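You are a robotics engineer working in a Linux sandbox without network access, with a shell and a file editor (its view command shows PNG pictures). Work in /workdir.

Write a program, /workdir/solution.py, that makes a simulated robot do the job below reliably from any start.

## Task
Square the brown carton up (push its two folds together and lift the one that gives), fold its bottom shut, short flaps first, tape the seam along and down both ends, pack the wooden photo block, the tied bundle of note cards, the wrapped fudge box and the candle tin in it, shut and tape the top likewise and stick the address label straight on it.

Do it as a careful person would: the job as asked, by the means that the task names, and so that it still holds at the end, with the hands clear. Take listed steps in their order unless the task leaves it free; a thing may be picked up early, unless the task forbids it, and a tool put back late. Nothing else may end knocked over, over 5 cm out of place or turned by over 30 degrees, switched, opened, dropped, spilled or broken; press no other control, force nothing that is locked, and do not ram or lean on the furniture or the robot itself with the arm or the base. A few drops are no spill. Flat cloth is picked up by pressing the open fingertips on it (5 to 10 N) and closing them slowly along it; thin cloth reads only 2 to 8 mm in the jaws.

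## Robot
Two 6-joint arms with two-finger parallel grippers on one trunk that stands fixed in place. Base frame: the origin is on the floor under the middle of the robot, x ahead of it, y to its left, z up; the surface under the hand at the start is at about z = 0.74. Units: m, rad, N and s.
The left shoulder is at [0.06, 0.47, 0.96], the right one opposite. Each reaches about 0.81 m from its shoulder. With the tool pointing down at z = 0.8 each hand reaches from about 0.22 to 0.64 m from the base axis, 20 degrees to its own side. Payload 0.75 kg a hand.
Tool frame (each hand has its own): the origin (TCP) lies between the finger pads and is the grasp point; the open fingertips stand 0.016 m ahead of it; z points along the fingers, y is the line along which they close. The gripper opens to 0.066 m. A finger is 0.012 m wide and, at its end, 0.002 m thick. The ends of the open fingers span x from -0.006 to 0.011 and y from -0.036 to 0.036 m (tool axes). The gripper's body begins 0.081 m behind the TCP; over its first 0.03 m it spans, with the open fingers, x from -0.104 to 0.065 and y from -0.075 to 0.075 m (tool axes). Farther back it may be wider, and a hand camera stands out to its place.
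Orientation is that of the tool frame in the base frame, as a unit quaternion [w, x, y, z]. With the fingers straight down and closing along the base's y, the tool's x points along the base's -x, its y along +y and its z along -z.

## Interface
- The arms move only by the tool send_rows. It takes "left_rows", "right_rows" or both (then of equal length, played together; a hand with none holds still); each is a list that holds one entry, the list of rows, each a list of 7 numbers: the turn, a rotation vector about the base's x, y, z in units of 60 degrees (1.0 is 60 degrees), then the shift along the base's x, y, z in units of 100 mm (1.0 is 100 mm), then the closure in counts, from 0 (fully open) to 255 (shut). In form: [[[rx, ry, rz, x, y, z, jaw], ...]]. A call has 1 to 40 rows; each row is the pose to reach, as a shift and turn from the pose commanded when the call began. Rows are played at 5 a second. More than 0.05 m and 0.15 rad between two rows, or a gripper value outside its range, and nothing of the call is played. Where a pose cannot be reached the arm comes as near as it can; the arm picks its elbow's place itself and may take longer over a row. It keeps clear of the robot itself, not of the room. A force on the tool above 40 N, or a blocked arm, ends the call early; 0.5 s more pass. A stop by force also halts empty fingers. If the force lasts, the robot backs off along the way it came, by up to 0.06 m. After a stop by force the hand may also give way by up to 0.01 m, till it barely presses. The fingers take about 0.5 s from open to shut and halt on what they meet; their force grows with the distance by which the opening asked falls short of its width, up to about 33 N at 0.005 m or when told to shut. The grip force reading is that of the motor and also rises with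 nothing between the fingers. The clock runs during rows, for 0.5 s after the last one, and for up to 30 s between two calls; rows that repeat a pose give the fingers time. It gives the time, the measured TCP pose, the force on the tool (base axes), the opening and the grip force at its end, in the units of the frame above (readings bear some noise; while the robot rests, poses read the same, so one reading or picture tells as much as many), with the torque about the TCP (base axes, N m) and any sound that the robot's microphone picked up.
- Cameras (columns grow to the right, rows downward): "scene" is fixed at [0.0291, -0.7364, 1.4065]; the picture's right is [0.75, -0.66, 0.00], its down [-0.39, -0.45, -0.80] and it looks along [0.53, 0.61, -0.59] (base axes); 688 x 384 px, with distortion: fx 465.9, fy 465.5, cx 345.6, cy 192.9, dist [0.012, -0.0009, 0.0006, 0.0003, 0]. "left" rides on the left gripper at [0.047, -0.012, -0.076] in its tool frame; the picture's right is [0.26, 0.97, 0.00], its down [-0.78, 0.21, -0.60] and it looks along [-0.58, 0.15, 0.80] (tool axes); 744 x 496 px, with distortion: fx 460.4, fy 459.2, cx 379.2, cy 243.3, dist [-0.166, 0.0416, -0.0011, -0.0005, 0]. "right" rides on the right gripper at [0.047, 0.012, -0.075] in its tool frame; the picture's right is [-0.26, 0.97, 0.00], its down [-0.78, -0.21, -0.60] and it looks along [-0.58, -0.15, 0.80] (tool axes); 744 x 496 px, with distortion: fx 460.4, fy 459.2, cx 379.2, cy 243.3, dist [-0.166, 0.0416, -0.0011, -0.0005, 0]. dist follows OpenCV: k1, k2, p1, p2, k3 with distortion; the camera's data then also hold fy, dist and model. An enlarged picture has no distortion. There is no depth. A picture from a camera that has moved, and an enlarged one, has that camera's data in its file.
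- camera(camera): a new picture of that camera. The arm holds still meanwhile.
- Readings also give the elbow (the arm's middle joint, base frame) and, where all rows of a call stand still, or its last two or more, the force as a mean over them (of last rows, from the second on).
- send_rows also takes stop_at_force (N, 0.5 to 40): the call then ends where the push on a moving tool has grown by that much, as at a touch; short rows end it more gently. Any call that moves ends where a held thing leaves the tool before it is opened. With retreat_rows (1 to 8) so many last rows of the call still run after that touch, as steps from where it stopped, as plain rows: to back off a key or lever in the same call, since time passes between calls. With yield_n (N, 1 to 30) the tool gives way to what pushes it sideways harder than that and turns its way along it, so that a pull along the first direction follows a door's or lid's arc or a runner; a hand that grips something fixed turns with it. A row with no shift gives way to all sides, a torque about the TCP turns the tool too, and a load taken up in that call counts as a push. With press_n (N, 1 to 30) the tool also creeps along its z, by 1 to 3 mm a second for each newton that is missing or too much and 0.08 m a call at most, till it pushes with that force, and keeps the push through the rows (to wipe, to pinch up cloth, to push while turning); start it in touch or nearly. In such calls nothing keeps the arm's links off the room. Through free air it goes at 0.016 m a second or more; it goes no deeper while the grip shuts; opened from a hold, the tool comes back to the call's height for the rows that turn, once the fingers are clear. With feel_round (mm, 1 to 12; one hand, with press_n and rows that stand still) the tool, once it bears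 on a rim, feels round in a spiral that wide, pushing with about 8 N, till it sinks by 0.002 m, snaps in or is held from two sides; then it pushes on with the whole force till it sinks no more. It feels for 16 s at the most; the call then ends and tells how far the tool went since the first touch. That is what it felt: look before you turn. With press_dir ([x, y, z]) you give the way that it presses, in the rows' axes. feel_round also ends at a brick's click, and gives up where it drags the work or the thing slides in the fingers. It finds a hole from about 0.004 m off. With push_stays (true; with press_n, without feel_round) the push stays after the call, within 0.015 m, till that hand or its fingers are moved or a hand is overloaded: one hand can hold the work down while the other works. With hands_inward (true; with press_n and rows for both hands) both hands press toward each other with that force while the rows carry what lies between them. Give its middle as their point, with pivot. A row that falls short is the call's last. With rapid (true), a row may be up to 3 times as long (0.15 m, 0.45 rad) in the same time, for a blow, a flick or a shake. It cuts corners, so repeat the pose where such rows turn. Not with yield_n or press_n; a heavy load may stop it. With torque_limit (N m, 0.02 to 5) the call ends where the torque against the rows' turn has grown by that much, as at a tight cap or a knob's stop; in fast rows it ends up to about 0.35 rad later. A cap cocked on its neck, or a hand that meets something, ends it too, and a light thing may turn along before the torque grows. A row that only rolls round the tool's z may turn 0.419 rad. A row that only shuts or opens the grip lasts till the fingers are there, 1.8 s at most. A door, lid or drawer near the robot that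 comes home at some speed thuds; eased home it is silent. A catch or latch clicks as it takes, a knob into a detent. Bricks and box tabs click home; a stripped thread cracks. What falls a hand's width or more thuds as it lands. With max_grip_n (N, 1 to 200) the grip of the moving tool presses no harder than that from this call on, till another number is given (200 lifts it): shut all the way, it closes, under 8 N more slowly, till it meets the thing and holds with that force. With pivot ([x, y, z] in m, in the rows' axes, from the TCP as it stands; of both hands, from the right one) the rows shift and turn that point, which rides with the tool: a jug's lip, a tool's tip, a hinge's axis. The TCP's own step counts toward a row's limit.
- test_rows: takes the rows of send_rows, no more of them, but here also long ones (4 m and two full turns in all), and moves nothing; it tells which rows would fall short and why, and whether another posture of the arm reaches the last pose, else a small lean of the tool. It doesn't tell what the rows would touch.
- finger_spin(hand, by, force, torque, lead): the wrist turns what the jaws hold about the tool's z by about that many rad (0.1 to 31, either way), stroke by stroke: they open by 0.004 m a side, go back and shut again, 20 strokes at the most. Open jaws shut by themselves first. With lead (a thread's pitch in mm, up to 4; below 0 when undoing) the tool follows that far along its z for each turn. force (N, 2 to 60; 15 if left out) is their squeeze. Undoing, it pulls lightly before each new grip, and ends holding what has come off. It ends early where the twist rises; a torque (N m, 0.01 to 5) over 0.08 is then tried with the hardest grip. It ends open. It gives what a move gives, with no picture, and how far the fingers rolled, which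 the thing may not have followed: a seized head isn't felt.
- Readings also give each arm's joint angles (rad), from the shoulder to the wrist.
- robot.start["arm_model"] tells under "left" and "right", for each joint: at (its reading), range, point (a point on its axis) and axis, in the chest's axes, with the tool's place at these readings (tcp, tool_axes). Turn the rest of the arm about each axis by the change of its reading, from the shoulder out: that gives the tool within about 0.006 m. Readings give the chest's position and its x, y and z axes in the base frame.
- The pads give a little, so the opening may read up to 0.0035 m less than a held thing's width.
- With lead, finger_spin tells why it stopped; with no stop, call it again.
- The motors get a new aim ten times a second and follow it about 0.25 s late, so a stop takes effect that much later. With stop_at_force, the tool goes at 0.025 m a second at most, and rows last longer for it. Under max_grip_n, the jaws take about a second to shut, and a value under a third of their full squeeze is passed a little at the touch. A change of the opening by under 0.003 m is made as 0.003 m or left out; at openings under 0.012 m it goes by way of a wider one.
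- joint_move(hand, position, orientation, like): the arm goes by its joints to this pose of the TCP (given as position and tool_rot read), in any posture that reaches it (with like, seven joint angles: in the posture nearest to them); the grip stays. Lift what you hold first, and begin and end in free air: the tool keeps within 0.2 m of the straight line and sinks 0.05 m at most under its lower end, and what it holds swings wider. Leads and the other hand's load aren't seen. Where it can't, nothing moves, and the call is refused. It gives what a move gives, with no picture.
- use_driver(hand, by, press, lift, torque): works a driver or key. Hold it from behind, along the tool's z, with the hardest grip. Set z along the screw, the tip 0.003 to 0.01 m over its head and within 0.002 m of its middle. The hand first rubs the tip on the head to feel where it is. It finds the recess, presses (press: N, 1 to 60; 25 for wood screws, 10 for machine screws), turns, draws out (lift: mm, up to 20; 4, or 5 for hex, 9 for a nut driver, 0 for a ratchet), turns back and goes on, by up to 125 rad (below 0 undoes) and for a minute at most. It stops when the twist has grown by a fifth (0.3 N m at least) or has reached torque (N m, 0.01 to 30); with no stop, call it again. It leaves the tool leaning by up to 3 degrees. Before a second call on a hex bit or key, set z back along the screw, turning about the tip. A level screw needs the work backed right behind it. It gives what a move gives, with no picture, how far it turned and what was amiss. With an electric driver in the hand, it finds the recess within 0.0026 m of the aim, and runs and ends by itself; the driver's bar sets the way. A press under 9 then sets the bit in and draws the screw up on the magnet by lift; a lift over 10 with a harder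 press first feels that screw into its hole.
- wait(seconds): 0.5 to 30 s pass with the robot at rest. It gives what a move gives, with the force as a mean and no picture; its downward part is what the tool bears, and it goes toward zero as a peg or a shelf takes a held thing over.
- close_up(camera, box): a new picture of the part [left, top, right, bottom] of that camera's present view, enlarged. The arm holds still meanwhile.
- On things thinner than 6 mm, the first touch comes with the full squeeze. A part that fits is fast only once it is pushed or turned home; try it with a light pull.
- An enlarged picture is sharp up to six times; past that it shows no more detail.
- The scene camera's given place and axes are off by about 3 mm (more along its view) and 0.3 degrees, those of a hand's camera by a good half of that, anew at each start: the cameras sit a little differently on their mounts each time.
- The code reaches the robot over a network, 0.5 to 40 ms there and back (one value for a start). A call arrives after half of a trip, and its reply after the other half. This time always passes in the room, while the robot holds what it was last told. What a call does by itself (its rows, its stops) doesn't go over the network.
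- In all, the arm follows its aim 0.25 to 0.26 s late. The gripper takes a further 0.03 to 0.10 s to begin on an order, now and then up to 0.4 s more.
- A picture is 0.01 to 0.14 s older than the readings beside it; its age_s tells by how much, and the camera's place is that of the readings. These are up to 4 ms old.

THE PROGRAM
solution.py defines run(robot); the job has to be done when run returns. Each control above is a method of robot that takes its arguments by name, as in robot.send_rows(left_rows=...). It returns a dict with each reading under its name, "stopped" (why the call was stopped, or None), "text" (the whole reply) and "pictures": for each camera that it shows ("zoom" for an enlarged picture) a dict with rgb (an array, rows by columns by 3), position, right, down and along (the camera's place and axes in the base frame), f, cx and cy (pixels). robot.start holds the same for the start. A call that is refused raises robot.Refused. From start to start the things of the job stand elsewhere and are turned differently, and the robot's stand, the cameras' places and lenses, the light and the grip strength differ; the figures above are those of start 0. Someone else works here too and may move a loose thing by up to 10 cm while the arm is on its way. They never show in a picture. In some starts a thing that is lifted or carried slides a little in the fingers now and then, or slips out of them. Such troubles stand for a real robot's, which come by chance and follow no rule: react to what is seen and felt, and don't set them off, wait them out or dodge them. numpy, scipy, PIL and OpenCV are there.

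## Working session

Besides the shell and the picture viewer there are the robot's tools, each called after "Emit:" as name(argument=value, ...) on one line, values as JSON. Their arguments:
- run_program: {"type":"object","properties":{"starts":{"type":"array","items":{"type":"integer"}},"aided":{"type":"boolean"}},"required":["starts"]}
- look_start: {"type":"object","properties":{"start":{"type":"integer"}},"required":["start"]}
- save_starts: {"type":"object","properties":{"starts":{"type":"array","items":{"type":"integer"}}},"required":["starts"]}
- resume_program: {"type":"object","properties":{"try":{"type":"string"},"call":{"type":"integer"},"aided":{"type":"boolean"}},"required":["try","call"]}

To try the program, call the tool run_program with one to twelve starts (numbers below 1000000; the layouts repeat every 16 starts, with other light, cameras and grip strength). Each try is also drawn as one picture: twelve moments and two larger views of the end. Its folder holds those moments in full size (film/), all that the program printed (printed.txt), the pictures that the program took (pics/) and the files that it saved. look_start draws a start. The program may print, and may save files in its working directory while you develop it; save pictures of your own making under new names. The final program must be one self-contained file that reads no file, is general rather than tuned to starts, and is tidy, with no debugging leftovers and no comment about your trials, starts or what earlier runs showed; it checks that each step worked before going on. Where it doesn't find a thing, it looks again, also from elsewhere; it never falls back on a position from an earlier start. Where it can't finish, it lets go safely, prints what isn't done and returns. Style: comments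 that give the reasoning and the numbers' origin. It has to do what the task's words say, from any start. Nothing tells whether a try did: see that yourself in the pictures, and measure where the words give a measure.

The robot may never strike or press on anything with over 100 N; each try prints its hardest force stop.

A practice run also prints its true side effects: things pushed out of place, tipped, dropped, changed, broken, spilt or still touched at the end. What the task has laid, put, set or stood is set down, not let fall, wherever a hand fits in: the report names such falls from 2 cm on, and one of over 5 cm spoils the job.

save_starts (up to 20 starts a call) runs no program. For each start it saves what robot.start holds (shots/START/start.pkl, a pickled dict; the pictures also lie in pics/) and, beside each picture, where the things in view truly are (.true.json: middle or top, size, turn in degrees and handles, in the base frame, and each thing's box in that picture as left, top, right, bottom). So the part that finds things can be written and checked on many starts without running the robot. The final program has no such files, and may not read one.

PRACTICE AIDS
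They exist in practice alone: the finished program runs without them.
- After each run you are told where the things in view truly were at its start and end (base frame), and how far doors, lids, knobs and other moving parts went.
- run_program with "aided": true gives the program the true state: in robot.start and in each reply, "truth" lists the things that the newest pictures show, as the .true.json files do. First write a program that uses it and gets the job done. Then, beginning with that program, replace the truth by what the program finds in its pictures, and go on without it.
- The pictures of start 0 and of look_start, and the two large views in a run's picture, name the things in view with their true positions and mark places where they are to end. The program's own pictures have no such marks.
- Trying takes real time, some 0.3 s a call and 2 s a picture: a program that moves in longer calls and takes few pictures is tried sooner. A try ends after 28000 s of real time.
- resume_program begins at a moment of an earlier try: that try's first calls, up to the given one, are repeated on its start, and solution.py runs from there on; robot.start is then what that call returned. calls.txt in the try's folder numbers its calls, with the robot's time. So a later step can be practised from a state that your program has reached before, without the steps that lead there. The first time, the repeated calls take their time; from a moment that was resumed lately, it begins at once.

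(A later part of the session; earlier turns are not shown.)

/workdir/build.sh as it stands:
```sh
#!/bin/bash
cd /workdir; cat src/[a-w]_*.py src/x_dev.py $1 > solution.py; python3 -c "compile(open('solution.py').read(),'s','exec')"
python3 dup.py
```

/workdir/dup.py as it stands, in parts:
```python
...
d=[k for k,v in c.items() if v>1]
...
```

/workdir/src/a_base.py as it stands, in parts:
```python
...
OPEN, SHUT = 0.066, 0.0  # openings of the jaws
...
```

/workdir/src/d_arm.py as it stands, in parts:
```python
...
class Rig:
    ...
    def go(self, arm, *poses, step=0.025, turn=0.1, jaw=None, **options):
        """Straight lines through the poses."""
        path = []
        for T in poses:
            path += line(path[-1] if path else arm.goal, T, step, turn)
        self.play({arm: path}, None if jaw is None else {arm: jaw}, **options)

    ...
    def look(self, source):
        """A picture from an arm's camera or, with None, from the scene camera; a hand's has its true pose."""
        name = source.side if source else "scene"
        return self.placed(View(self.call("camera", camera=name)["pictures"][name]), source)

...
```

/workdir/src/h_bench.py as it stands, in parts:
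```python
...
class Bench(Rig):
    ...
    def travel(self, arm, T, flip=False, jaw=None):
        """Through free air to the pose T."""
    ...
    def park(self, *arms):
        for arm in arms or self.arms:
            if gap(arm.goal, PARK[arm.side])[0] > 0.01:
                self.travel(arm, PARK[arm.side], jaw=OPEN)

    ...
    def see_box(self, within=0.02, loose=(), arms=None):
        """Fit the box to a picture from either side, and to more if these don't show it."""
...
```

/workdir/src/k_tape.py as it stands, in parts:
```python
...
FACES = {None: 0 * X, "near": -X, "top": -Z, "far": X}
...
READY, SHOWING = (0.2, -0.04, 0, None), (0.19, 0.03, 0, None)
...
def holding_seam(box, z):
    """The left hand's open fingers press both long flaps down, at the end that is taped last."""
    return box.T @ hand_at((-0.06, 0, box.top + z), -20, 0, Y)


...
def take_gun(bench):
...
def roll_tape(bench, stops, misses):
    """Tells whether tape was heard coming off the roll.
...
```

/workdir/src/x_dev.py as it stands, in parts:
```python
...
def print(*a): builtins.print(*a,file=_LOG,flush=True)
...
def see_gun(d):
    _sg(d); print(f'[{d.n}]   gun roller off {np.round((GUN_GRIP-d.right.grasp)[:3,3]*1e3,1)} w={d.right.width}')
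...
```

```bash
cd /workdir; cat src/m_label.py src/w_main.py src/x_dev.py; cat ex/e50.py
```

```text
PINCH = -0.04  # the label stands out over its feeder from x = -0.057 to -0.034
# The fingertips' x and height in the label's axes, and their pitch. Drawn off backward and up, the label peels free.
PEELING = [(PINCH, -0.001, 15), (-0.05, 0.009, 15), (-0.09, 0.019, 15), (-0.14, 0.049, 15), (-0.14, 0.12, 15)]
# The free end hangs down and lands first, so the hand draws back as it sinks and the label lies down without a hump.
LAYING = [(-0.026, 0.062, 15), (-0.028, 0.042, 15), (-0.036, 0.024, 17), (PINCH, 0.011, 20)]


def pinching(F, skew, x, z, pitch, back=0.0):
    """The left hand, closing upright; `skew` turns it about the fingertips, and `back` draws it back along itself."""
    return F @ at_tip(vec(x, 0, z) - back * heading(skew), rot_z(skew) @ aim(rot_y(pitch * DEG) @ X, Z))


def dabbing(F, x, z):
    return F @ hand_at((x, 0, z), 11, 0, -Y)


def label_frames(bench, box):
    return shifted(bench.label.T, LABEL_LEVEL * Z), shifted(box.T, box.top * Z)


def label_sweeps(bench, box, skew):
    F, top = label_frames(bench, box)
    fetch = [pinching(F, skew, *stop) for stop in PEELING + [(*PEELING[0], 0.06)]]
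    lay = [pinching(top, skew, *stop) for stop in LAYING + [(*LAYING[-1], 0.09)]]
    dabs = [Hand(bench.right, dabbing(top, x, z), 0.043) for x in (0.04, -0.047) for z in (0, 0.06)]
    return [Sweep(Hand(bench.left, T, 0.022, True) for T in poses) for poses in (fetch, lay)] + [Sweep(dabs, box.solids)]


def plan_label(bench):
    """Where the box is to stand, and the skew of the pinch. The level hand needs the room before the feeder."""
    def merit(option):
        box = Box(option[0], RIM_UPRIGHT, [90] * 4)
        fetch, lay, dabs = label_sweeps(bench, box, option[1])
        value = min(fetch.merit(bench.fixtures(bench.label) + box.solids), (lay + dabs).merit(bench.fixtures()))
        return value if value <= 0 or option[0] is bench.box.place else min(value, caging_merit(bench, box))

    places = [(0, bench.box.place)] + [(0.15 - y / 5, vec(x, y, yaw * DEG)) for x in bench.front + vec(0.09, 0.13)
                                       for y in np.arange(-0.26, -0.05, 0.04) for yaw in (-90, -70, -50)]
    return choose([(cost + abs(skew) / 100, (place, skew * DEG)) for cost, place in places for skew in (0, 15, -15, -30, -40)],
                  merit, "the address label")


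def take_label(bench, skew):
    label, arm = bench.label, bench.left
    middle = label.T[:3, 3] + LABEL_LEVEL * Z
    bench.confirm(label, *(bench.view([arm], label, middle, way, 0.24) for way in (vec(-0.3, 0.1, 1), vec(-1, 0.5, 0.8))))
    F = shifted(label.T, LABEL_LEVEL * Z)
    bench.travel(arm, pinching(F, skew, PINCH, 0.004, 15, 0.055), flip=True, jaw=0.022)
    bench.settle(arm)
    bench.go(arm, pinching(F, skew, *PEELING[0]), step=0.01)
    bench.settle(arm)
    bench.grip(arm, SHUT, max_grip_n=200)
    bench.go(arm, *(pinching(F, skew, *stop) for stop in PEELING[1:-1]), step=0.007)
    bench.go(arm, pinching(F, skew, *PEELING[-1]))


def dab(bench, top, x):
    arm = bench.right
    bench.go(arm, dabbing(top, x, 0.015))
    arm.push = -6 * Z
    bench.go(arm, dabbing(top, x, 0.001), step=0.005)


def stick_label(bench):
    """The left hand lays the label along the seam; the right one presses it on, the far end first."""
    left, right = bench.arms
    place, skew = plan_label(bench)
    bench.attempt(slide_box, place)
    bench.park(right)
    bench.attempt(take_label, skew)
    top = label_frames(bench, bench.box)[1]
    bench.travel(left, pinching(top, skew, LAYING[0][0], 0.11, 15), flip=True)
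    bench.go(left, pinching(top, skew, *LAYING[0]))
    bench.settle(left)
    bench.go(left, *(pinching(top, skew, *stop) for stop in LAYING[1:]), step=0.005)
    bench.travel(right, dabbing(top, 0.04, 0.07), jaw=0.043)
    for x in (0.04, 0.005):
        dab(bench, top, x)
        if x > 0.01:
            right.push = np.zeros(3)
            bench.go(right, dabbing(top, x, 0.015), step=0.008)
    bench.grip(left, 0.008)
    for back, step in ((0.012, 0.004), (0.045, 0.008), (0.09, 0.02)):
        bench.go(left, pinching(top, skew, *LAYING[-1], back), step=step)
    bench.park(left)
    for x in (0.005, -0.022, -0.047, 0.047):
        dab(bench, top, x)
        right.push = np.zeros(3)
        bench.go(right, dabbing(top, x, 0.015), step=0.008)
    bench.go(right, dabbing(top, 0.047, 0.07))


def closing_sweep(bench, box):
    return (flap_sweep(bench, box, on_short_flap, (-18, 90, 155)) + flap_sweep(bench, box, on_long_flap, (-15, 90)) +
            taping_sweep(bench, box))


def work_sweep(bench, place):
    """Both hands work on the box at this place, bottom up and upright."""
    upright = Box(place, RIM_UPRIGHT, (0, 0, -60, -60))
    return (closing_sweep(bench, Box(place, RIM_BOTTOM_UP)) + closing_sweep(bench, upright) +
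            flap_sweep(bench, upright, in_long_flap, (12, -105)) + flap_sweep(bench, upright, on_long_flap, (-75,)))


def plan_spots(bench):
    """Choose where the carton is to be for each step: within reach, and as far right as that and the gun allow."""
    fixtures = bench.fixtures()

    def overhang(place):
        return max(0, bench.front - apply(on_table(*place), outline(LONG, WIDE, 0))[:, 0].min())

    def for_work(place):
        merit = work_sweep(bench, place).merit(bench.fixtures(bench.gun))
        try:
            return merit if merit <= 0 or plan_raising(bench, Box(place, RIM_BOTTOM_UP, (90, 90, 50, 50))) else 0
        except Failed:
            return 0

    def grid(xs, ys, yaws, cost):
        return [(cost(x, y, yaw) + 5 * overhang(place), place)
                for x in xs for y in ys for yaw in yaws for place in [vec(x, y, yaw * DEG)] if overhang(place) < 0.045]

    xs = np.arange(0.345, 0.44, 0.015)
    y_work = np.clip(bench.gun.place[1] + 0.45, -0.1, 0)
    spots = bench.spots = {"flat": choose_flat_spot(bench)}
    spots["work"] = choose(grid(xs, np.arange(-0.12, 0.05, 0.02), (-60, -50, -40), lambda x, y, yaw: 2 * abs(y - y_work) + abs(yaw + 50) / 100 + abs(x - 0.375)),
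                           for_work, "working on the box")
    spots["turn"] = choose(grid(xs, np.arange(-0.2, 0.01, 0.02), (-90,), lambda x, y, yaw: abs(y - spots["work"][1] + 0.04) + abs(x - 0.4)),
                           lambda place: min(turning_sweep(bench, place).merit(fixtures), caging_merit(bench, Box(place, RIM_BOTTOM_UP))),
                           "turning the box over")
    spots["pack"] = choose(grid(xs, np.arange(-0.27, -0.05, 0.02), (-90, -70, -50), lambda x, y, yaw: 2 * (y + 0.27) + abs(yaw + 50) / 200 + abs(x - 0.39)),
                           lambda place: packing_sweep(bench, Box(place, RIM_UPRIGHT, (0, 0, -60, -60))).merit(fixtures), "packing")
    stations = [box_in_stance(standing_up(spots["flat"])[-1]).T, on_table(*spots["work"]), on_table(*spots["turn"])]
    moves = Sweep([], [FOOT.moved(F) for a, b in zip(stations, stations[1:]) for F in line(a, b, 0.04, 0.2)] +
                  [block(-0.13, 0.13, -0.17, 0.17, 0, 0.01).moved(on_table(*spots["pack"]))])  # a hand must get at the wares
    sweeps = squaring_sweep(bench, spots["flat"]), work_sweep(bench, spots["work"]), turning_sweep(bench, spots["turn"]), moves
    bench.wanted = np.concatenate([sweep.low for sweep in sweeps])


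def empty_hands(bench):
    """Stop pushing, let go of any flap, and put back what the hands hold."""
    for arm in bench.arms:
        arm.relax()
    bench.regain()
    for arm in bench.arms:
        if not arm.thing and arm.jaw == SHUT and arm.width > 0.0007:
            bench.grip(arm, min(arm.width + 0.02, OPEN))
    for arm in bench.arms:
        if arm.thing is bench.gun:
            bench.park(bench.left)
            return_gun(bench)
        elif arm.thing:
            bench.travel(arm, shifted(arm.taken_at, 0.03 * Z))
            put_down(bench, arm, arm.taken_at, on_top=True)


def bring_to_work(bench):
    bench.attempt(pull_box, bench.spots["work"])
    make_room(bench, closing_sweep(bench, bench.box))


def shut_flaps(bench):
    bench.attempt(fold_short_flaps)
    bench.attempt(fold_long_flaps)


STEPS = [("finding the things", [survey, touch_table, plan_spots]),
         ("squaring the carton", [clear_table, square_up]),
         ("folding its bottom shut", [bring_to_work, shut_flaps]),
         ("taping the bottom", [tape_seam]),
         ("packing", [turn_over, open_up, pack_all]),
         ("shutting the top", [bring_to_work, shut_flaps]),
         ("taping the top", [tape_seam]),
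         ("sticking the label on", [stick_label, Bench.park])]


def run(robot):
    bench = Bench(robot)
    for k, (_, actions) in enumerate(STEPS):
        try:
            for action in actions:
                action(bench)
        except (Failed, robot.Refused) as why:
            print(f"Stopped, as {why}. Not done: {', '.join(name for name, _ in STEPS[k:])}.")
            return


import pickle, builtins, os, time, traceback, sys
np.set_printoptions(suppress=True,precision=4,linewidth=200)
_LOG=open('out.txt','w')
def print(*a): builtins.print(*a,file=_LOG,flush=True)
RESUME=None; STOP=99; main=None; SPY=True
_D=None
class _P(pickle.Pickler):
    def persistent_id(s,o): return o.__name__ if isinstance(o,type) and globals().get(o.__name__) is o and o.__module__=='<run_path>' else None
class _U(pickle.Unpickler):
    def persistent_load(s,n): return globals()[n]
def where(n=2):
    f=sys._getframe(1); names=[]
    while f:
        c=f.f_code.co_name
        if c not in('call','play','go','both','shift','grip','swing','look','placed','attempt','where','check','accept','_accept','_baccept','recover','travel','run','picture') and not c.startswith(('<','_')) and f.f_code.co_filename==where.__code__.co_filename: names.append(c)
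        f=f.f_back
    return '<'.join(names[:n])
TRUE={'photo block':'wooden photo block','note cards':'tied bundle of note cards','fudge box':'wrapped fudge box','candle tin':'candle tin','tape gun':'red tape gun','address label':'address label'}
def true_place(d,name):
    t=d.truth.get(TRUE.get(name))
    if name=='box':
        t=d.truth.get('brown carton inside')
        return t and vec(*t['top'][:2],t['yaw']*DEG)
    if not t: return None
    T=pose(t['centre'],rot_z(t['yaw']*DEG))
    if name=='tape gun': T=T@pose((0.1455,-0.0475,0))
    if name=='address label': T=T@pose(R=rot_z(math.pi/2))
    return place_of(T)
def _err(name,p):
    t=true_place(_D,name)
    return '' if t is None else f' err {np.round((p[:2]-t[:2])*1e3,1)} {wrap(p[2]-t[2],math.pi)/DEG:.1f}'
def flapstate(d):
    return ' '.join(''.join(w[0] for w in k[13:].replace(' flap','').split())+f"={t['now']:.0f}" for k,t in sorted(d.truth.items()) if 'now' in t and 'carton' in k and abs(t['now'])>1.5 and k[13:] not in('back wall','right wall'))
_ta,_ba=Thing.accept,Box.accept
def _accept(s,fit,colour):
    ok=_ta(s,fit,colour); print(f'[{_D.n}]   {"saw" if ok else "NOT"} {s.name} {np.round(fit.p*(1,1,1/DEG),3)} sup {fit.support:.2f} col {colour:.2f}{_err(s.name,fit.p)} @{where(3)}'); return ok
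def _baccept(s,fit):
    ok=_ba(s,fit); print(f'[{_D.n}]   {"saw" if ok else "NOT"} box {np.round(fit.p[:2],3)} {np.round(fit.p[2:]/DEG)} sup {fit.support:.2f}{_err("box",fit.p)} | {flapstate(_D)} @{where(3)}'); return ok
Thing.accept,Box.accept=_accept,_baccept
class Dev(Bench):
    def __init__(s,robot):
        s.n=0; s.truth={}; s.now={}; s.log=[]; s.last=robot.start; s.mem={}; s.k=0; s.t=0; s.said=None
        Bench.__init__(s,robot); s.note(robot.start)
    def note(s,r):
        if r.get('truth'): s.now={t['name']:t for t in r['truth']}; s.truth.update(s.now)
    def call(s,name,**kw):
        s.n+=1
        try: r=Bench.call(s,name,**kw)
        except s.robot.Refused as e: print(f'[{s.n}] REFUSED {name} {e} @{where()}'); raise
        s.last=r; s.note(r)
        ex=[l for l in r['text'].split('\n') if not l.startswith(('left_','right_','chest','time','left joints','right joints','stops so far'))]
        if ex and name not in('camera','close_up'):
            key=(ex[0][:10],where())
            if key!=s.said or 'snap' in ex[0]: print(f'[{s.n}] !',[e[:260] for e in ex],'@',where())
            s.said=key
        if 'time' in r: s.t=r['time']
        s.log.append((s.n,name,where(3),{k:v for k,v in kw.items() if 'rows' not in k},[(a.pose,a.goal,a.force,a.width) for a in s.arms],r.get('truth')))
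        return r
    def recover(s,why): print(f'[{s.n}] RETRY: {why}'); Bench.recover(s,why)
    def hold(s,arm,thing,*a): print(f'[{s.n}]   {arm.side} holds {thing.name} w={arm.width}'); Bench.hold(s,arm,thing,*a)
    def placed(s,view,source):
        v=Bench.placed(s,view,source); d=dict(v.__dict__); d['arm']=source and source.side; d['truth']=s.now; d['mount']=source and source.mount
        d['hands']=[(a.q.copy(),a.width) for a in s.arms]; d['where']=where(3); d['poses']=[a.pose for a in s.arms]
        d['box']=s.box and (s.box.state,s.box.rim); d['grey']=source and s.grey.get(source.side); d['table']=TABLE
        d['rgb']=cv2.imencode('.png',v.rgb)[1]; os.makedirs('views',exist_ok=True); pickle.dump(d,open(f'views/{s.n:04d}.pkl','wb')); return v
    def show(s,a,tag='',F=np.eye(4)):
        e=rotvec(a.pose[:3,:3]@a.goal[:3,:3].T)/DEG
        print(f"[{s.n}] {tag} {a.side[0]} tip={np.round(apply(inv(F),a.tip),4)} lag={np.round(a.lag@F[:3,:3]*1000,1)} rot={np.round(e,1)} F={np.round(a.force@F[:3,:3],1)} w={a.width}")
    def mark(s,name):
        st={k:v for k,v in s.__dict__.items() if k not in('robot','log','last')}
        os.makedirs('marks',exist_ok=True); f=open(f'marks/{name}.pkl','wb'); _P(f).dump(st); f.close(); print('== mark',name,'call',s.n,'t',round(s.t))
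    def spy(s,tag=''):
        v=s.look(None); t=true_place(s,'box'); print(f'[{s.n}] spy',tag,t is not None and np.round(t*(1,1,1/DEG),3),flapstate(s)); return v
_sg=see_gun
def see_gun(d):
    _sg(d); print(f'[{d.n}]   gun roller off {np.round((GUN_GRIP-d.right.grasp)[:3,3]*1e3,1)} w={d.right.width}')
def upgrade(d):
    for old,new in zip(d.wares+[d.flat,d.gun,d.label],wares()+[flat_carton(),tape_gun(),address_label()]):
        place=old.place; old.__dict__.update(new.__dict__); old.place=place
def steps(d,stop=99):
    acts=[a for _,acts in STEPS for a in acts]
    while d.k<min(stop,len(acts)):
        t0=time.process_time(); a=acts[d.k]; a(d); d.k+=1
        if a is plan_spots: print('   ',{k:np.round(np.multiply(v,(1,1,1/DEG,1/DEG)[:len(v)]),3).tolist() for k,v in d.spots.items()},d.front,d.edge)
        if SPY and d.k>3: d.spy()
        print(f'   {a.__name__} done, cpu {time.process_time()-t0:.0f}'); d.mark(d.k)
def run(robot):
    global _D
    if RESUME:
        c=[_U(open(f'/workdir/runs/{r}/marks/{m}.pkl','rb')).load() for r,m in (RESUME if isinstance(RESUME,list) else [RESUME])]
        d=Dev.__new__(Dev); d.__dict__.update(min(c,key=lambda st:abs(st['t']-robot.start.get('time',0))+1e3*np.linalg.norm(st['left'].read[:3,3]-robot.start.get('left_position',0)))); d.robot=robot; d.log=[]; d.last=robot.start; d.said=None
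        if d.box and not hasattr(d.box,'taped'): d.box.taped=False
        upgrade(d)
    else: d=Dev(robot)
    _D=d
    try:
        if main: main(d,d.left,d.right)
        else: steps(d,STOP)
        print('END')
    except Exception as e: print(f'[{d.n}] FAILED',repr(e),[f'{f.name}:{f.lineno}' for f in traceback.extract_tb(e.__traceback__)][2:])
    finally: pickle.dump(d.log,open('log.pkl','wb'))
def turned(T, axis, angle, about):
    R = rot(axis, angle)
    return pose(about + R @ (T[:3, 3] - about), R @ T[:3, :3])
RESUME=[('090_start37',7)]
def main(d,L,R):
    box=d.box; d.park(L); take_gun(d); d.see_box(arms=[L]); see_gun(d)
    d.travel(L, holding_seam(box, 0.07), jaw=OPEN); L.push=-14*Z; d.go(L, holding_seam(box, 0.002), step=0.006)
    for sl in VAR:
        misses=dict.fromkeys(FACES,0.0)
        stops=[(0.14,-0.055,sl,None)]+[(0.1155,z,sl,'near') for z in(-0.055,-0.055,-0.03,-0.002)]
        d.look(L); r=roll_tape(d,stops,misses); print(d.n,'slant',sl,'rip',r,misses['near'])
        if r: break
        roll_tape(d,[(0.15,-0.002,sl,None),READY],misses)
VAR=[35,25,12]
```

```bash
cd /workdir; cat lib.py; for f in lg.py nw.py tw.py sq.py tr.py film.py dall.sh; do echo "--- $f"; cat $f; done
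```

```text
import json,pickle,glob,os,sys,time
from PIL import Image
for _f in sorted(glob.glob('/workdir/src/[a-w]_*.py')): exec(compile(open(_f).read(),_f,'exec'))
np.set_printoptions(suppress=True,precision=4,linewidth=200)
def load(path):
    j=json.load(open(path.replace('.png','.json'))); j['rgb']=np.array(Image.open(path).convert('RGB')); return View(j)
def save(a,f='/workdir/v/m.png'): Image.fromarray(a).save(f)
class FakeRobot:
    def __init__(s,start): s.start=start
def fake_rig(n=0): return Rig(FakeRobot(pickle.load(open(f'/workdir/shots/{n}/start.pkl','rb'))))
def tile(ims,cols,w=None,f='/workdir/v/m.png'):
    if w: ims=[cv2.resize(i,(w,int(i.shape[0]*w/i.shape[1])),interpolation=cv2.INTER_AREA) for i in ims]
    H=max(i.shape[0] for i in ims);W=max(i.shape[1] for i in ims); M=np.zeros((H*((len(ims)+cols-1)//cols),W*cols,3),np.uint8)
    for k,i in enumerate(ims): M[(k//cols)*H:(k//cols)*H+i.shape[0],(k%cols)*W:(k%cols)*W+i.shape[1]]=i if i.ndim==3 else i[...,None]
    save(M,f)
def views(run,rig=None):
    out=[]
    for f in sorted(glob.glob(f'/workdir/runs/{run}/views/*.pkl')):
        v=View.__new__(View); v.__dict__.update(pickle.load(open(f,'rb'))); v.rgb=cv2.imdecode(v.rgb,1); v.n=int(os.path.basename(f)[:4]); v.side=v.arm
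        if v.arm:
            a=type('A',(),{})(); a.mount=v.mount; a.side=v.arm; v.arm=a
        out.append(v)
    return out
def last(): return sorted(os.listdir('/workdir/runs'))[-1]
def ortho(v,F,u0,u1,v0,v1,res=0.0005,grid=0.01):
    us=np.arange(u0,u1,res); vs=np.arange(v1,v0,-res)
    P=apply(F,np.stack(np.broadcast_arrays(us[None,:],vs[:,None],0.0),-1)); uv=v.project(P).astype(np.float32)
    im=cv2.remap(v.rgb,uv[...,0],uv[...,1],cv2.INTER_CUBIC)
    if grid:
        for a in np.arange(math.ceil(u0/grid),u1/grid):
            for b in np.arange(math.ceil(v0/grid),v1/grid):
                big=a%5==0 and b%5==0; c=(int(round((a*grid-u0)/res)),int(round((v1-b*grid)/res))); cv2.circle(im,c,2 if big else 1,(0,255,0) if big else (0,255,255),-1)
                if big: cv2.putText(im,f'{a*grid*1000:.0f},{b*grid*1000:.0f}',(c[0]+2,c[1]-3),0,0.33,(0,255,0))
    return im
def overlay(v,parts,col=(0,255,0),im=None):
    im=v.rgb.copy() if im is None else im; eye=v.T[:3,3]
    for k,p in enumerate(parts):
        e=apply(p.T,p.edges(eye,0.006))
        if not len(e): continue
        keep=np.ones(len(e),bool)
        for j,q in enumerate(parts):
            if j!=k: keep&=~q.grown(-0.0005).hides(eye,e.mean(1))
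        for a,b in v.project(e[keep]):
            if max(abs(a).max(),abs(b).max())<5000: cv2.line(im,tuple((a*16).astype(int)),tuple(((a+b)*8).astype(int)),col,1,cv2.LINE_AA,4)
    return im
def mark(run,k):
    class U(pickle.Unpickler):
        def persistent_load(s,n): return globals()[n]
    d=Bench.__new__(Bench); d.__dict__.update(U(open(f'/workdir/runs/{run}/marks/{k}.pkl','rb')).load())
    if d.box and not hasattr(d.box,'taped'): d.box.taped=False
    return d
--- lg.py
# print the log of a run: lg.py run from to [l|r] [x y yaw]
from lib import *
run=sys.argv[1] if sys.argv[1]!='-' else last(); a,b=int(sys.argv[2]),int(sys.argv[3]); sides=sys.argv[4] if len(sys.argv)>4 else 'lr'
B=np.eye(4) if len(sys.argv)<8 else on_table(float(sys.argv[5]),float(sys.argv[6]),float(sys.argv[7])*DEG)
for n,name,w,kw,arms,tr in pickle.load(open(f'runs/{run}/log.pkl','rb')):
    if a<=n<=b:
        print(n,name[:4],w.split('<')[0],*[f"| {s} {np.round(apply(inv(B),tip_of(P))*1e3).astype(int)} lag {np.round((P-G)[:3,3]@B[:3,:3]*1e3).astype(int)} r{gap(P,G)[1]/DEG:.1f} F{np.round(F@B[:3,:3]).astype(int)} w{wd*1e3:.0f}" for s,(P,G,F,wd) in zip('lr',arms) if s in sides])
--- nw.py
# near-wall passes: true roller in the true box
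from lib import *
import re
def true_gun(g,P):
    G=P@inv(GUN_GRIP); C,H=vec(-0.1455,0.0475,GUN_AXIS),vec(-0.2388,0.031,GUN_AXIS)
    c,h=apply(inv(G),g['centre']),apply(inv(G),g['handles'][0]); a,b=unit(C-H),unit(c-h)
    R=rot(cross(a,b)); return G@pose(c-R@C,R),rotvec(R)/DEG
if __name__=='__main__':
  for run in sys.argv[1:]:
    L=pickle.load(open(f'runs/{run}/log.pkl','rb')); txt=open(f'runs/{run}/out.txt').read(); rips={int(n) for n in re.findall(r'\[(\d+)\] ! \[.heard[^\n]*rip',txt)}
    B=None; k=0; prev=''
    for n,name,w,kw,arms,tr in L:
        T={t['name']:t for t in tr or []}
        if 'brown carton inside' in T:
            t=T['brown carton inside']; y=t['yaw']*DEG
            if math.cos(y+50*DEG)<0: y+=math.pi
            B=pose((*t['top'][:2],0.909 if t['top'][2]>0.85 else 0.84),rot_z(y))
        if not w.startswith('roll_tape'): k=0
        if w.startswith('roll_tape'):
            k+=1
            if k==3 and 'red tape gun' in T:
                P,Gl,F,wd=arms[1]; G,r=true_gun(T['red tape gun'],P); G=inv(B)@G
                print(run[4:],n,'roller',np.round(apply(G,ROLLER)*1e3).astype(int),'axis',np.round(G[:3,2][::2]/DEG,1),'sl',round(math.degrees(math.atan2(-G[0,0],-G[2,0]))),'turn',np.round(r[1:],1),f'w{wd*1e3:.1f}','F',np.round(F@B[:3,:3]).astype(int),'RIP' if rips&set(range(n-2,n+3)) else 'later' if rips&set(range(n,n+8)) else '--')
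--- tw.py
# roller pose and goal in the box while taping: tw.py run k [from to]
from lib import *
run=sys.argv[1]; d=mark(run,int(sys.argv[2])); B=shifted(d.box.T,d.box.top*Z); a,b=int(sys.argv[3]),int(sys.argv[4])
for n,name,w,kw,arms,tr in pickle.load(open(f'runs/{run}/log.pkl','rb')):
    if w.startswith('roll_tape') and name=='send_rows' and a<=n<=b:
        P,G,F,wd=arms[1]; r=lambda T:np.round(apply(inv(B)@T@inv(GUN_GRIP),ROLLER)*1e3).astype(int)
        print(n,r(P),r(G),'F',np.round(F@B[:3,:3]).astype(int),f'w{wd*1e3:.1f}')
--- sq.py
# carton vs hands while squaring
from lib import *
for run in sys.argv[1:]:
    print(run); L=pickle.load(open(f'runs/{run}/log.pkl','rb')); last_lf=[r[0] for r in L if r[2].startswith('lift_fold')][-1]
    for n,name,w,kw,arms,tr in L:
        T={t['name'][13:]:t for t in tr or [] if t['name'].startswith('brown carton')}
        if last_lf<=n<=last_lf+12 and name=='send_rows' and not w.startswith('view') and T:
            c=lambda k:np.array(T[k]['centre'])
            try:
                if 'left wall' in T and 'right wall' in T: m=(c('left wall')+c('right wall'))/2; u=c('left wall')-m
                else: m=(c('')+c('back wall'))/2; u=c('left wall')-m if 'left wall' in T else m-c('right wall')
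                v=c('')-m if '' in T else m-c('back wall')
            except KeyError: print(n,'?'); continue
            ang=[T[k]['now'] for k in('left wall','right wall') if k in T][0]
            ax=unit(cross(u,v)); l=tip_of(arms[0][0]); r=apply(arms[1][0],HOOK); d=unit(u+v); e=cross(ax,d)
            rel=lambda p,f:np.round(np.array([(p-f)@d,(p-f)@e,(p-f)@ax])*1e3).astype(int)
            print(n,w.split('<')[0][:9],f'ang {ang:.0f} roll {math.asin(abs(ax[2]))/DEG:.0f} z {m[2]*1e3-740:.0f} L',rel(l,m+u+v),'R',rel(r,m-u-v),'lag',round((arms[0][0]-arms[0][1])[:3,3]@d*1e3),round((arms[1][0]-arms[1][1])[:3,3]@d*1e3))
--- tr.py
# truth of named carton parts per call: tr.py run from to
from lib import *
run=sys.argv[1]; a,b=int(sys.argv[2]),int(sys.argv[3]); names=sys.argv[4:] or ['brown carton','brown carton back wall']
for n,name,w,kw,arms,tr in pickle.load(open(f'runs/{run}/log.pkl','rb')):
    T={t['name']:t for t in tr or []}
    if a<=n<=b and T:
        print(n,w.split('<')[0][:10],*[f"| {k[13:] or k} {np.round(np.array(T[k].get('centre',T[k].get('top')))*1e3).astype(int)} {T[k].get('yaw','')} {T[k].get('now','')}" for k in names if k in T])
--- film.py
import sys,glob
from lib import *
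run=sys.argv[1] if len(sys.argv)>1 and '_' in sys.argv[1] else last()
fs=sorted(glob.glob(f'runs/{run}/film/*.png')); idx=[int(a) for a in sys.argv[1:] if a.isdigit()] or range(len(fs))
ims=[]
for i in idx:
    im=np.array(Image.open(fs[i]).convert('RGB')); h,w=im.shape[:2]; im=np.ascontiguousarray(im[int(h*.2):int(h*.95),int(w*.3):int(w*.8)]); cv2.putText(im,os.path.basename(fs[i])[:-4],(3,14),0,0.5,(255,255,0)); ims.append(im)
tile(ims,4,400)
--- dall.sh
#!/bin/bash
# dry run of many layouts in two processes
export OMP_NUM_THREADS=1 OPENBLAS_NUM_THREADS=1; cd /workdir
A=(); B=(); i=0; for n in "$@"; do if (( i%2 )); then B+=($n); else A+=($n); fi; i=$((i+1)); done
OUT=v/a.png python3 dry.py ${A[@]} > v/a.txt 2>&1 &
OUT=v/b.png python3 dry.py ${B[@]} > v/b.txt 2>&1; wait; cat v/a.txt v/b.txt | grep -v "right box 0.00[0-3]  @pu" | cut -c1-220
```

```bash
cd /workdir; cat runs/090_start37/out.txt | cut -c1-220 | tail -42; cat runs/091_start37/out.txt | cut -c1-220
```

```text
   clear_table done, cpu 5
== mark 4 call 116 t 242
[120]   saw flat carton [   0.412   -0.187 -112.094] sup 0.57 col 0.83 @confirm<see_flat<drag_flat
[127]   saw flat carton [  0.371  -0.11  -89.776] sup 0.51 col 0.66 @confirm<see_flat<drag_flat
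[165]   saw box [ 0.368 -0.1  ] [-112.   94.   -1.   -0.   -0.   -2.] sup 0.84 err [2.3 3. ] -0.5 | lw=94 @find<see_box<open_carton
[166] spy  [   0.366   -0.103 -111.   ] lw=94
   square_up done, cpu 4
== mark 5 call 166 t 351
[180]   saw box [ 0.374 -0.082] [-49.  89.  -2.  -3.   1.  -1.] sup 0.75 err [ 2.7 -2.5] -0.0 | lw=89 @find<see_box<pull_box
[181] spy  [  0.371  -0.08  -49.   ] lw=89
   bring_to_work done, cpu 2
== mark 6 call 181 t 400
[197]   saw box [ 0.372 -0.083] [-50.  89.  88.  90.   0.  -1.] sup 0.81 err [ 2.1 -2.8] -1.1 | lb=88 lw=89 rb=88 @find<see_box<fold_short_flaps
[216]   saw box [ 0.37  -0.082] [-49.  90.  88.  90.  53.  53.] sup 0.90 err [ 1.2 -1.2] -0.4 | bb=52 fb=52 lb=88 lw=90 rb=88 @find<see_box<fold_long_flaps
[217] spy  [  0.369  -0.081 -49.   ] bb=52 fb=52 lb=88 lw=90 rb=88
   shut_flaps done, cpu 7
== mark 7 call 217 t 535
[221]   saw tape gun [ 0.62  -0.533  2.51 ] sup 0.92 col 2.61 err [-6.5 -8.3] -1.5 @confirm<take_gun<tape_once
[228]   right holds tape gun w=0.0224
[236]   saw box [ 0.37  -0.082] [-49.  90.  87.  90.  53.  53.] sup 0.92 err [ 1.1 -1.3] -0.4 | bb=52 fb=52 lb=88 lw=90 rb=88 @find<see_box<lay_tape
[242]   gun roller off [ 1.7 -3.1 -8.9] w=0.0218
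[253] RETRY: the tape doesn't take on the box's end
[265]   saw tape gun [ 0.626 -0.53   2.976] sup 0.94 col 2.61 err [-5.4 -5.5] -1.0 @confirm<take_gun<tape_once
[272]   right holds tape gun w=0.0224
[280]   saw box [ 0.371 -0.083] [-49.  89.  87.  90.  54.  54.] sup 0.91 err [ 0.6 -1.3] -0.2 | bb=53 fb=53 lb=88 lw=89 rb=88 @find<see_box<lay_tape
[286]   gun roller off [ 3.1 -3.  -8.5] w=0.0218
[297] RETRY: the tape doesn't take on the box's end
[309]   saw tape gun [ 0.629 -0.528  2.958] sup 0.93 col 2.61 err [-6.3 -7. ] -1.0 @confirm<take_gun<tape_once
[316]   right holds tape gun w=0.0228
[324]   saw box [ 0.372 -0.086] [-49.  89.  87.  90.  54.  54.] sup 0.90 err [ 0.6 -2.1] -1.2 | bb=53 fb=53 lb=88 lw=89 rb=88 @find<see_box<lay_tape
[330]   gun roller off [ 4.2 -1.1 -7.6] w=0.0218
[341] RETRY: the tape doesn't take on the box's end
[353]   saw tape gun [ 0.63  -0.527  2.982] sup 0.92 col 2.61 err [-6.1 -6.6] -1.0 @confirm<take_gun<tape_once
[360]   right holds tape gun w=0.0221
[368]   saw box [ 0.373 -0.088] [-49.  89.  87.  91.  54.  54.] sup 0.92 err [ 1.4 -2.9] -0.8 | bb=53 fb=53 lb=88 lw=89 rb=88 @find<see_box<lay_tape
[374]   gun roller off [  6.6  -2.9 -21.2] w=0.0218
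[385] RETRY: the tape doesn't take on the box's end
[397]   saw tape gun [ 0.634 -0.529  2.14 ] sup 0.92 col 2.61 err [-6.  -6.5] -0.9 @confirm<take_gun<tape_once
[402]   right holds tape gun w=0.0224
[410]   saw box [ 0.375 -0.09 ] [-49.  89.  87.  90.  54.  54.] sup 0.92 err [ 2.3 -2.4] -0.8 | bb=53 fb=53 lb=88 lw=88 rb=88 @find<see_box<lay_tape
[416]   gun roller off [  1.9  -0.9 -10.2] w=0.0218
[427] FAILED Failed("the tape doesn't take on the box's end") ['tape_seam:2338', 'attempt:1444', 'tape_once:2332', 'lay_tape:2278']
[221]   saw tape gun [ 0.62  -0.532  2.495] sup 0.93 col 2.61 err [-6.  -7.9] -1.5 @confirm<take_gun<main
[228]   right holds tape gun w=0.0221
[236]   saw box [ 0.37  -0.082] [-49.  90.  88.  90.  53.  53.] sup 0.93 err [ 0.9 -1.2] -0.4 | bb=52 fb=52 lb=88 lw=90 rb=88 @find<see_box<main
[242]   gun roller off [ 5.6 -1.3 -8.3] w=0.0218
251 slant 35 rip False 0.009413958594017016
259 slant 25 rip False 0.011419224655384528
267 slant 12 rip False 0.012549852313304645
END
```

```bash
cd /workdir; export OMP_NUM_THREADS=1 OPENBLAS_NUM_THREADS=1; python3 nw.py $(cd runs; ls -d 090_start* 091* 082_start* 08[3-9]*) 2>&1 | cut -c1-150; python3 tw.py 090_start37 7 243 256; python3 tw.py 090_start38 7 200 290 | head -12
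```

```text
start36 261 roller [119  -1 -73] axis [ 0.2 -2.2] sl 20 turn [2.6 6.5] w23.0 F [ 8  4 -7] RIP
start36 276 roller [-82 -16  12] axis [-2.4  1.1] sl -57 turn [-2.6  2.7] w22.2 F [ 4 -3  1] --
start36 336 roller [123  -1 -75] axis [ 0.4 -0.4] sl 20 turn [1.  7.4] w23.4 F [ 8  4 -7] RIP
start36 351 roller [-81  -3  12] axis [-0.7  0.1] sl -56 turn [-0.4  1.8] w21.8 F [ 5 -3  2] --
start36 421 roller [123   1 -77] axis [ 0.3 -1. ] sl 19 turn [1.2 7.7] w23.4 F [ 8  4 -7] RIP
start36 436 roller [-81  -5  13] axis [-1.6  0.4] sl -56 turn [-1.5  1.9] w21.8 F [ 4 -2  1] --
start36 836 roller [122  -3 -74] axis [-0.3  0.1] sl 19 turn [0.2 7.9] w23.4 F [ 6  4 -7] RIP
start36 851 roller [-78  -4  13] axis [-2.3  0.6] sl -57 turn [-1.5  2.7] w21.8 F [ 3 -3  2] later
start37 248 roller [119  -1 -80] axis [-0.5 -3.2] sl 18 turn [3.8 8.4] w23.5 F [ 6  5 -7] --
start37 292 roller [119   0 -80] axis [-0.2 -3.2] sl 18 turn [3.9 8.5] w23.5 F [ 7  5 -7] --
start37 336 roller [120  -2 -80] axis [-1.4 -3.3] sl 18 turn [3.8 9.1] w23.8 F [ 8  5 -6] --
start37 380 roller [119  -4 -81] axis [-1.6 -6.3] sl 17 turn [7.1 9.3] w23.8 F [ 7  4 -8] --
start37 422 roller [121  -2 -80] axis [-0.9 -3.3] sl 18 turn [4.  9.2] w23.8 F [ 6  3 -8] --
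start38 284 roller [120  -1 -72] axis [ 0.  -3.1] sl 21 turn [3.7 5.7] w22.8 F [ 8  4 -7] RIP
start38 299 roller [-84  -9  12] axis [-0.6  0.2] sl -56 turn [-0.9  1.7] w21.8 F [ 4 -4  1] --
start38 735 roller [123  -1 -76] axis [ 0.2 -2.1] sl 20 turn [2.6 7. ] w23.2 F [ 7  4 -8] RIP
start38 750 roller [-79  -9  12] axis [-0.6  0.2] sl -55 turn [-0.5  1.2] w21.6 F [ 4 -3  3] later
start39 261 roller [121  -1 -72] axis [-0.5 -0.3] sl 23 turn [0.5 3.8] w22.5 F [ 9  5 -7] RIP
start39 276 roller [-79  -4  12] axis [-1.1  0.1] sl -55 turn [-0.1  1.4] w21.7 F [ 5 -4  2] --
start39 355 roller [124   2 -73] axis [-0.7 -1. ] sl 22 turn [1.4 4.5] w22.5 F [ 8  3 -7] RIP
start39 370 roller [-77  -4  13] axis [-0.6  0.3] sl -56 turn [-0.2  1.6] w21.7 F [ 4 -3  1] --
start39 450 roller [124   1 -78] axis [-1.4 -0.8] sl 22 turn [0.9 5.1] w22.7 F [ 9  4 -6] RIP
start39 465 roller [-77  -5  12] axis [-2.4  0.7] sl -55 turn [-0.8  1.2] w21.7 F [ 4 -3  2] --
start39 873 roller [119  -4 -72] axis [-0.4  0.4] sl 23 turn [-0.   3.5] w22.2 F [ 8  4 -7] RIP
start39 888 roller [-81  -9  11] axis [-2.2  0.8] sl -54 turn [-1.7  0.6] w22.0 F [ 5 -2  2] later
start40 242 roller [123  -2 -75] axis [-0.1 -0.3] sl 21 turn [0.5 5.4] w22.7 F [ 9  4 -6] RIP
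start40 257 roller [-80  -9  12] axis [-1.7  1. ] sl -55 turn [-2.  1.] w21.8 F [ 5 -4  2] --
start40 669 roller [124  -5 -78] axis [ 0.4 -0. ] sl 20 turn [0.5 6. ] w22.8 F [ 8  5 -8] RIP
start40 684 roller [-77  -5  11] axis [-0.5  0.3] sl -55 turn [-0.4  0.8] w21.7 F [ 5 -4  3] later
start43 290 roller [119  -1 -73] axis [ 0.2 -0.2] sl 23 turn [0.5 3. ] w22.1 F [ 8  4 -7] RIP
start43 305 roller [-76  -8  13] axis [-2.   1.2] sl -55 turn [-2.   0.9] w21.6 F [ 6 -4  2] --
start43 700 roller [122  -3 -75] axis [-0.2  1.2] sl 21 turn [-1.1  5.1] w22.7 F [ 7  5 -8] RIP
start43 715 roller [-76  -2  12] axis [-2.6  0.7] sl -55 turn [-1.6  1.2] w21.6 F [ 5 -5  2] later
start45 266 roller [122  -3 -72] axis [-0.8  0.2] sl 22 turn [0.  3.9] w22.1 F [ 8  4 -7] RIP
start45 281 roller [-78  -5  12] axis [-2.1  0.4] sl -56 turn [-0.8  1.4] w21.6 F [ 4 -4  2] --
start45 727 roller [123  -3 -76] axis [-0.7 -0.3] sl 21 turn [0.7 5.2] w22.4 F [ 8  3 -8] RIP
start45 742 roller [-78  -7  10] axis [-1.6  0.4] sl -54 turn [-0.7  0.5] w21.6 F [ 4 -3  2] later
start47 283 roller [118   0 -72] axis [ 0.  -0.7] sl 22 turn [0.9 4.5] w22.5 F [ 8  5 -7] RIP
start47 298 roller [-82  -3  13] axis [-1.3  0.5] sl -56 turn [-1.1  1.9] w21.6 F [ 5 -3  2] --
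start37 249 roller [118  -1 -83] axis [-1.  -3.4] sl 27 turn [4.1 9.2] w23.8 F [ 7  4 -8] --
start37 257 roller [117   1 -85] axis [-0.6 -3.7] sl 17 turn [4.3 9.4] w23.8 F [ 7  5 -7] --
start37 265 roller [118   5 -81] axis [ 0.4 -5. ] sl 5 turn [5.5 9.2] w23.8 F [ 6  4 -6] --
246 [144 -10 -57] [144  -9 -55] F [ 0 -1 -1] w21.8
247 [106 -11 -56] [119  -9 -55] F [ 6  4 -7] w22.8
248 [ 98 -11 -55] [109  -9 -55] F [ 6  5 -7] w23.5
249 [ 88 -11 -32] [100  -9 -30] F [ 4  0 -9] w24.5
250 [ 87 -11  -4] [100  -9  -2] F [ 4  1 -9] w24.5
251 [154 -11  -6] [154  -9  -2] F [-3 -5 -4] w21.8
252 [203 -11 -43] [203  -9 -38] F [ 3  5 -5] w21.8
282 [143  -9 -57] [144  -8 -54] F [-1  1 -2] w21.8
283 [112  -9 -55] [120  -8 -54] F [ 7  4 -7] w22.4
284 [107 -10 -54] [114  -8 -54] F [ 8  4 -7] w22.8
285 [100 -10 -31] [109  -8 -29] F [ 5  0 -9] w23.6
286 [ 95 -11  -5] [102  -8  -1] F [ 6  0 -8] w23.8
287 [118 -10  20] [120  -8  23] F [ 0  0 -8] w21.8
288 [ 99 -10  19] [99 -8 23] F [ 3  5 -6] w21.6
289 [100  -7  14] [99 -8 13] F [3 2 5] w21.8
290 [100  -7  14] [99 -8 14] F [2 2 3] w21.8
```

```bash
cd /workdir; cat > ex/e51.py <<'E'
RESUME=[('090_start37',7)]
def main(d,L,R):
    box=d.box; d.park(L); take_gun(d); d.see_box(arms=[L]); see_gun(d)
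    d.travel(L, holding_seam(box, 0.07), jaw=OPEN); L.push=-14*Z; d.go(L, holding_seam(box, 0.002), step=0.006)
    for z0 in VAR:
        misses=dict.fromkeys(FACES,0.0); sl=25
        stops=[(0.14,z0,sl,None)]+[(0.1155,z,sl,'near') for z in(z0,z0,z0/2,-0.002)]
        d.look(L); r=roll_tape(d,stops,misses); print(d.n,'z0',z0,'rip',r,misses['near'])
        if r: break
        roll_tape(d,[(0.15,-0.002,sl,None),READY],misses)
VAR=[-0.046,-0.038,-0.028]
E
./build.sh ex/e51.py
```

```text
(no output)
```

Emit:
resume_program(try="090_start37", call=217, aided=true)

```text
start 37: the program ran to its end; ended at 663 s after 52 calls; force stops 0; side effects: parcel back bottom is still touched; parcel front bottom is still touched; parcel gun is still touched; picture: runs/092_start37/film.png
truly, at the start (base frame, m): brown carton middle [0.439, -0.12, 0.742], turned -111.0 degrees; wooden photo block middle [0.341, 0.11, 0.752], turned -27.0 degrees; brown carton inside top [0.4, -0.105, 0.813], turned -111.0 degrees; tied bundle of note cards middle [0.469, 0.076, 0.75], turned -93.0 degrees; wrapped fudge box middle [0.357, 0.246, 0.757], turned -118.0 degrees; candle tin middle [0.545, 0.282, 0.757], turned 92.0 degrees; address label middle [0.57, 0.135, 0.815], turned -103.0 degrees; brown carton front bottom flap middle [0.361, -0.09, 0.742], turned to 0.0 degrees (shut 90.0, open 0.0); brown carton left bottom flap middle [0.375, -0.063, 0.748], turned to 0.0 degrees (shut 90.0, open 0.0); brown carton back bottom flap middle [0.31, -0.22, 0.751], turned to 0.0 degrees (shut 90.0, open 0.0); brown carton left wall middle [0.45, -0.092, 0.748], turned to 2.0 degrees (shut 90.0, open 0.0); brown carton back wall middle [0.388, -0.25, 0.751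], turned to 178.0 degrees (shut 90.0, open 0.0); brown carton left top flap middle [0.524, -0.121, 0.748], turned to 0.0 degrees (shut 90.0, open 0.0); brown carton front top flap middle [0.517, -0.151, 0.742], turned to 0.0 degrees (shut 90.0, open 0.0); brown carton back top flap middle [0.466, -0.281, 0.751], turned to 0.0 degrees (shut 90.0, open 0.0); label feeder middle [0.595, 0.129, 0.777], turned -103.0 degrees
truly, at the end (base frame, m): brown carton middle [0.316, -0.13, 0.859], turned -49.0 degrees; wooden photo block middle [0.424, 0.314, 0.752], turned 91.0 degrees; brown carton inside top [0.37, -0.082, 0.901], turned -49.0 degrees; tied bundle of note cards middle [0.291, 0.313, 0.75], turned 91.0 degrees; wrapped fudge box middle [0.357, 0.246, 0.757], turned -118.0 degrees; candle tin middle [0.545, 0.282, 0.757], turned 92.0 degrees; address label middle [0.57, 0.135, 0.815], turned -103.0 degrees; brown carton left bottom flap middle [0.326, -0.033, 0.903], turned to 90.0 degrees (shut 90.0, open 0.0); brown carton left wall middle [0.303, -0.006, 0.859], turned to 89.6 degrees (shut 90.0, open 0.0); brown carton front bottom flap middle [0.343, -0.106, 0.907], turned to 90.3 degrees (shut 90.0, open 0.0); brown carton back bottom flap middle [0.398, -0.059, 0.907], turned to 90.3 degrees (shut 90.0, open 0.0); red tape gun middle [0.532, -0.274, 0.991], turned 44.0 degrees; brown carton back wall middle [0.425, -0.035, 0.859], turned to 90.4 degrees (shut 90.0, open 0.0); brown carton right bottom flap middle [0.414, -0.132, 0.903], turned to 90.0 degrees (shut 90.0, open 0.0); brown carton left top flap middle [0.303, -0.006, 0.779], turned to 0.0 degrees (shut 90.0, open 0.0); brown carton back top flap middle [0.424, -0.036, 0.775], turned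 to 0.8 degrees (shut 90.0, open 0.0)
truly, parts that move: brown carton front bottom flap turns from 90 (shut) to 0 (open) degrees: 0 at the start, 0 to 90.3 on the way, 90.3 at the end; brown carton left bottom flap turns from 90 (shut) to 0 (open) degrees: 0 at the start, 0 to 90 on the way, 90 at the end; brown carton back bottom flap turns from 90 (shut) to 0 (open) degrees: 0 at the start, 0 to 90.3 on the way, 90.3 at the end; brown carton left wall turns from 90 (shut) to 0 (open) degrees: 2 at the start, 2 to 89.6 on the way, 89.6 at the end; brown carton back wall turns from 90 (shut) to 0 (open) degrees: 178 at the start, 90.4 to 178 on the way, 90.4 at the end; brown carton left top flap turns from 90 (shut) to 0 (open) degrees: 0 at the start, 0 to 0 on the way, 0 at the end; brown carton front top flap turns from 90 (shut) to 0 (open) degrees: 0 at the start, 0 to 0.4 on the way, 0.4 at the end; brown carton back top flap turns from 90 (shut) to 0 (open) degrees: 0 at the start, 0 to 1.3 on the way, 0.8 at the end
```

```bash
cd /workdir; export OMP_NUM_THREADS=1 OPENBLAS_NUM_THREADS=1; cat runs/092_start37/out.txt | cut -c1-200; python3 nw.py 092_start37; python3 tw.py 092_start37 7 243 280 2>&1 | tail -3
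```

```text
[221]   saw tape gun [ 0.62  -0.533  2.46 ] sup 0.92 col 2.60 err [-6.5 -8.4] -1.5 @confirm<take_gun<main
[228]   right holds tape gun w=0.0228
[236]   saw box [ 0.37  -0.082] [-49.  90.  88.  90.  53.  53.] sup 0.93 err [ 0.7 -1.2] -0.5 | bb=52 fb=52 lb=88 lw=90 rb=88 @find<see_box<main
[242]   gun roller off [ 3.4 -2.1 -4.9] w=0.0218
251 z0 -0.046 rip False 0.01845663040740995
259 z0 -0.038 rip False 0.011173803238463537
267 z0 -0.028 rip False 0.011392021603565606
END
start37 249 roller [118   2 -69] axis [-0.4 -2.8] sl 19 turn [3.3 8. ] w23.5 F [ 6  4 -8] --
start37 257 roller [117   3 -68] axis [-0.3 -3.3] sl 18 turn [3.8 9.3] w23.8 F [ 6  4 -6] --
start37 265 roller [118   6 -62] axis [-0.7 -4.2] sl 17 turn [ 4.5 10. ] w24.1 F [ 6  4 -7] --
    d=Bench.__new__(Bench); d.__dict__.update(U(open(f'/workdir/runs/{run}/marks/{k}.pkl','rb')).load())
                                                ~~~~^^^^^^^^^^^^^^^^^^^^^^^^^^^^^^^^^^^^^^^^^^^
FileNotFoundError: [Errno 2] No such file or directory: '/workdir/runs/092_start37/marks/7.pkl'
```

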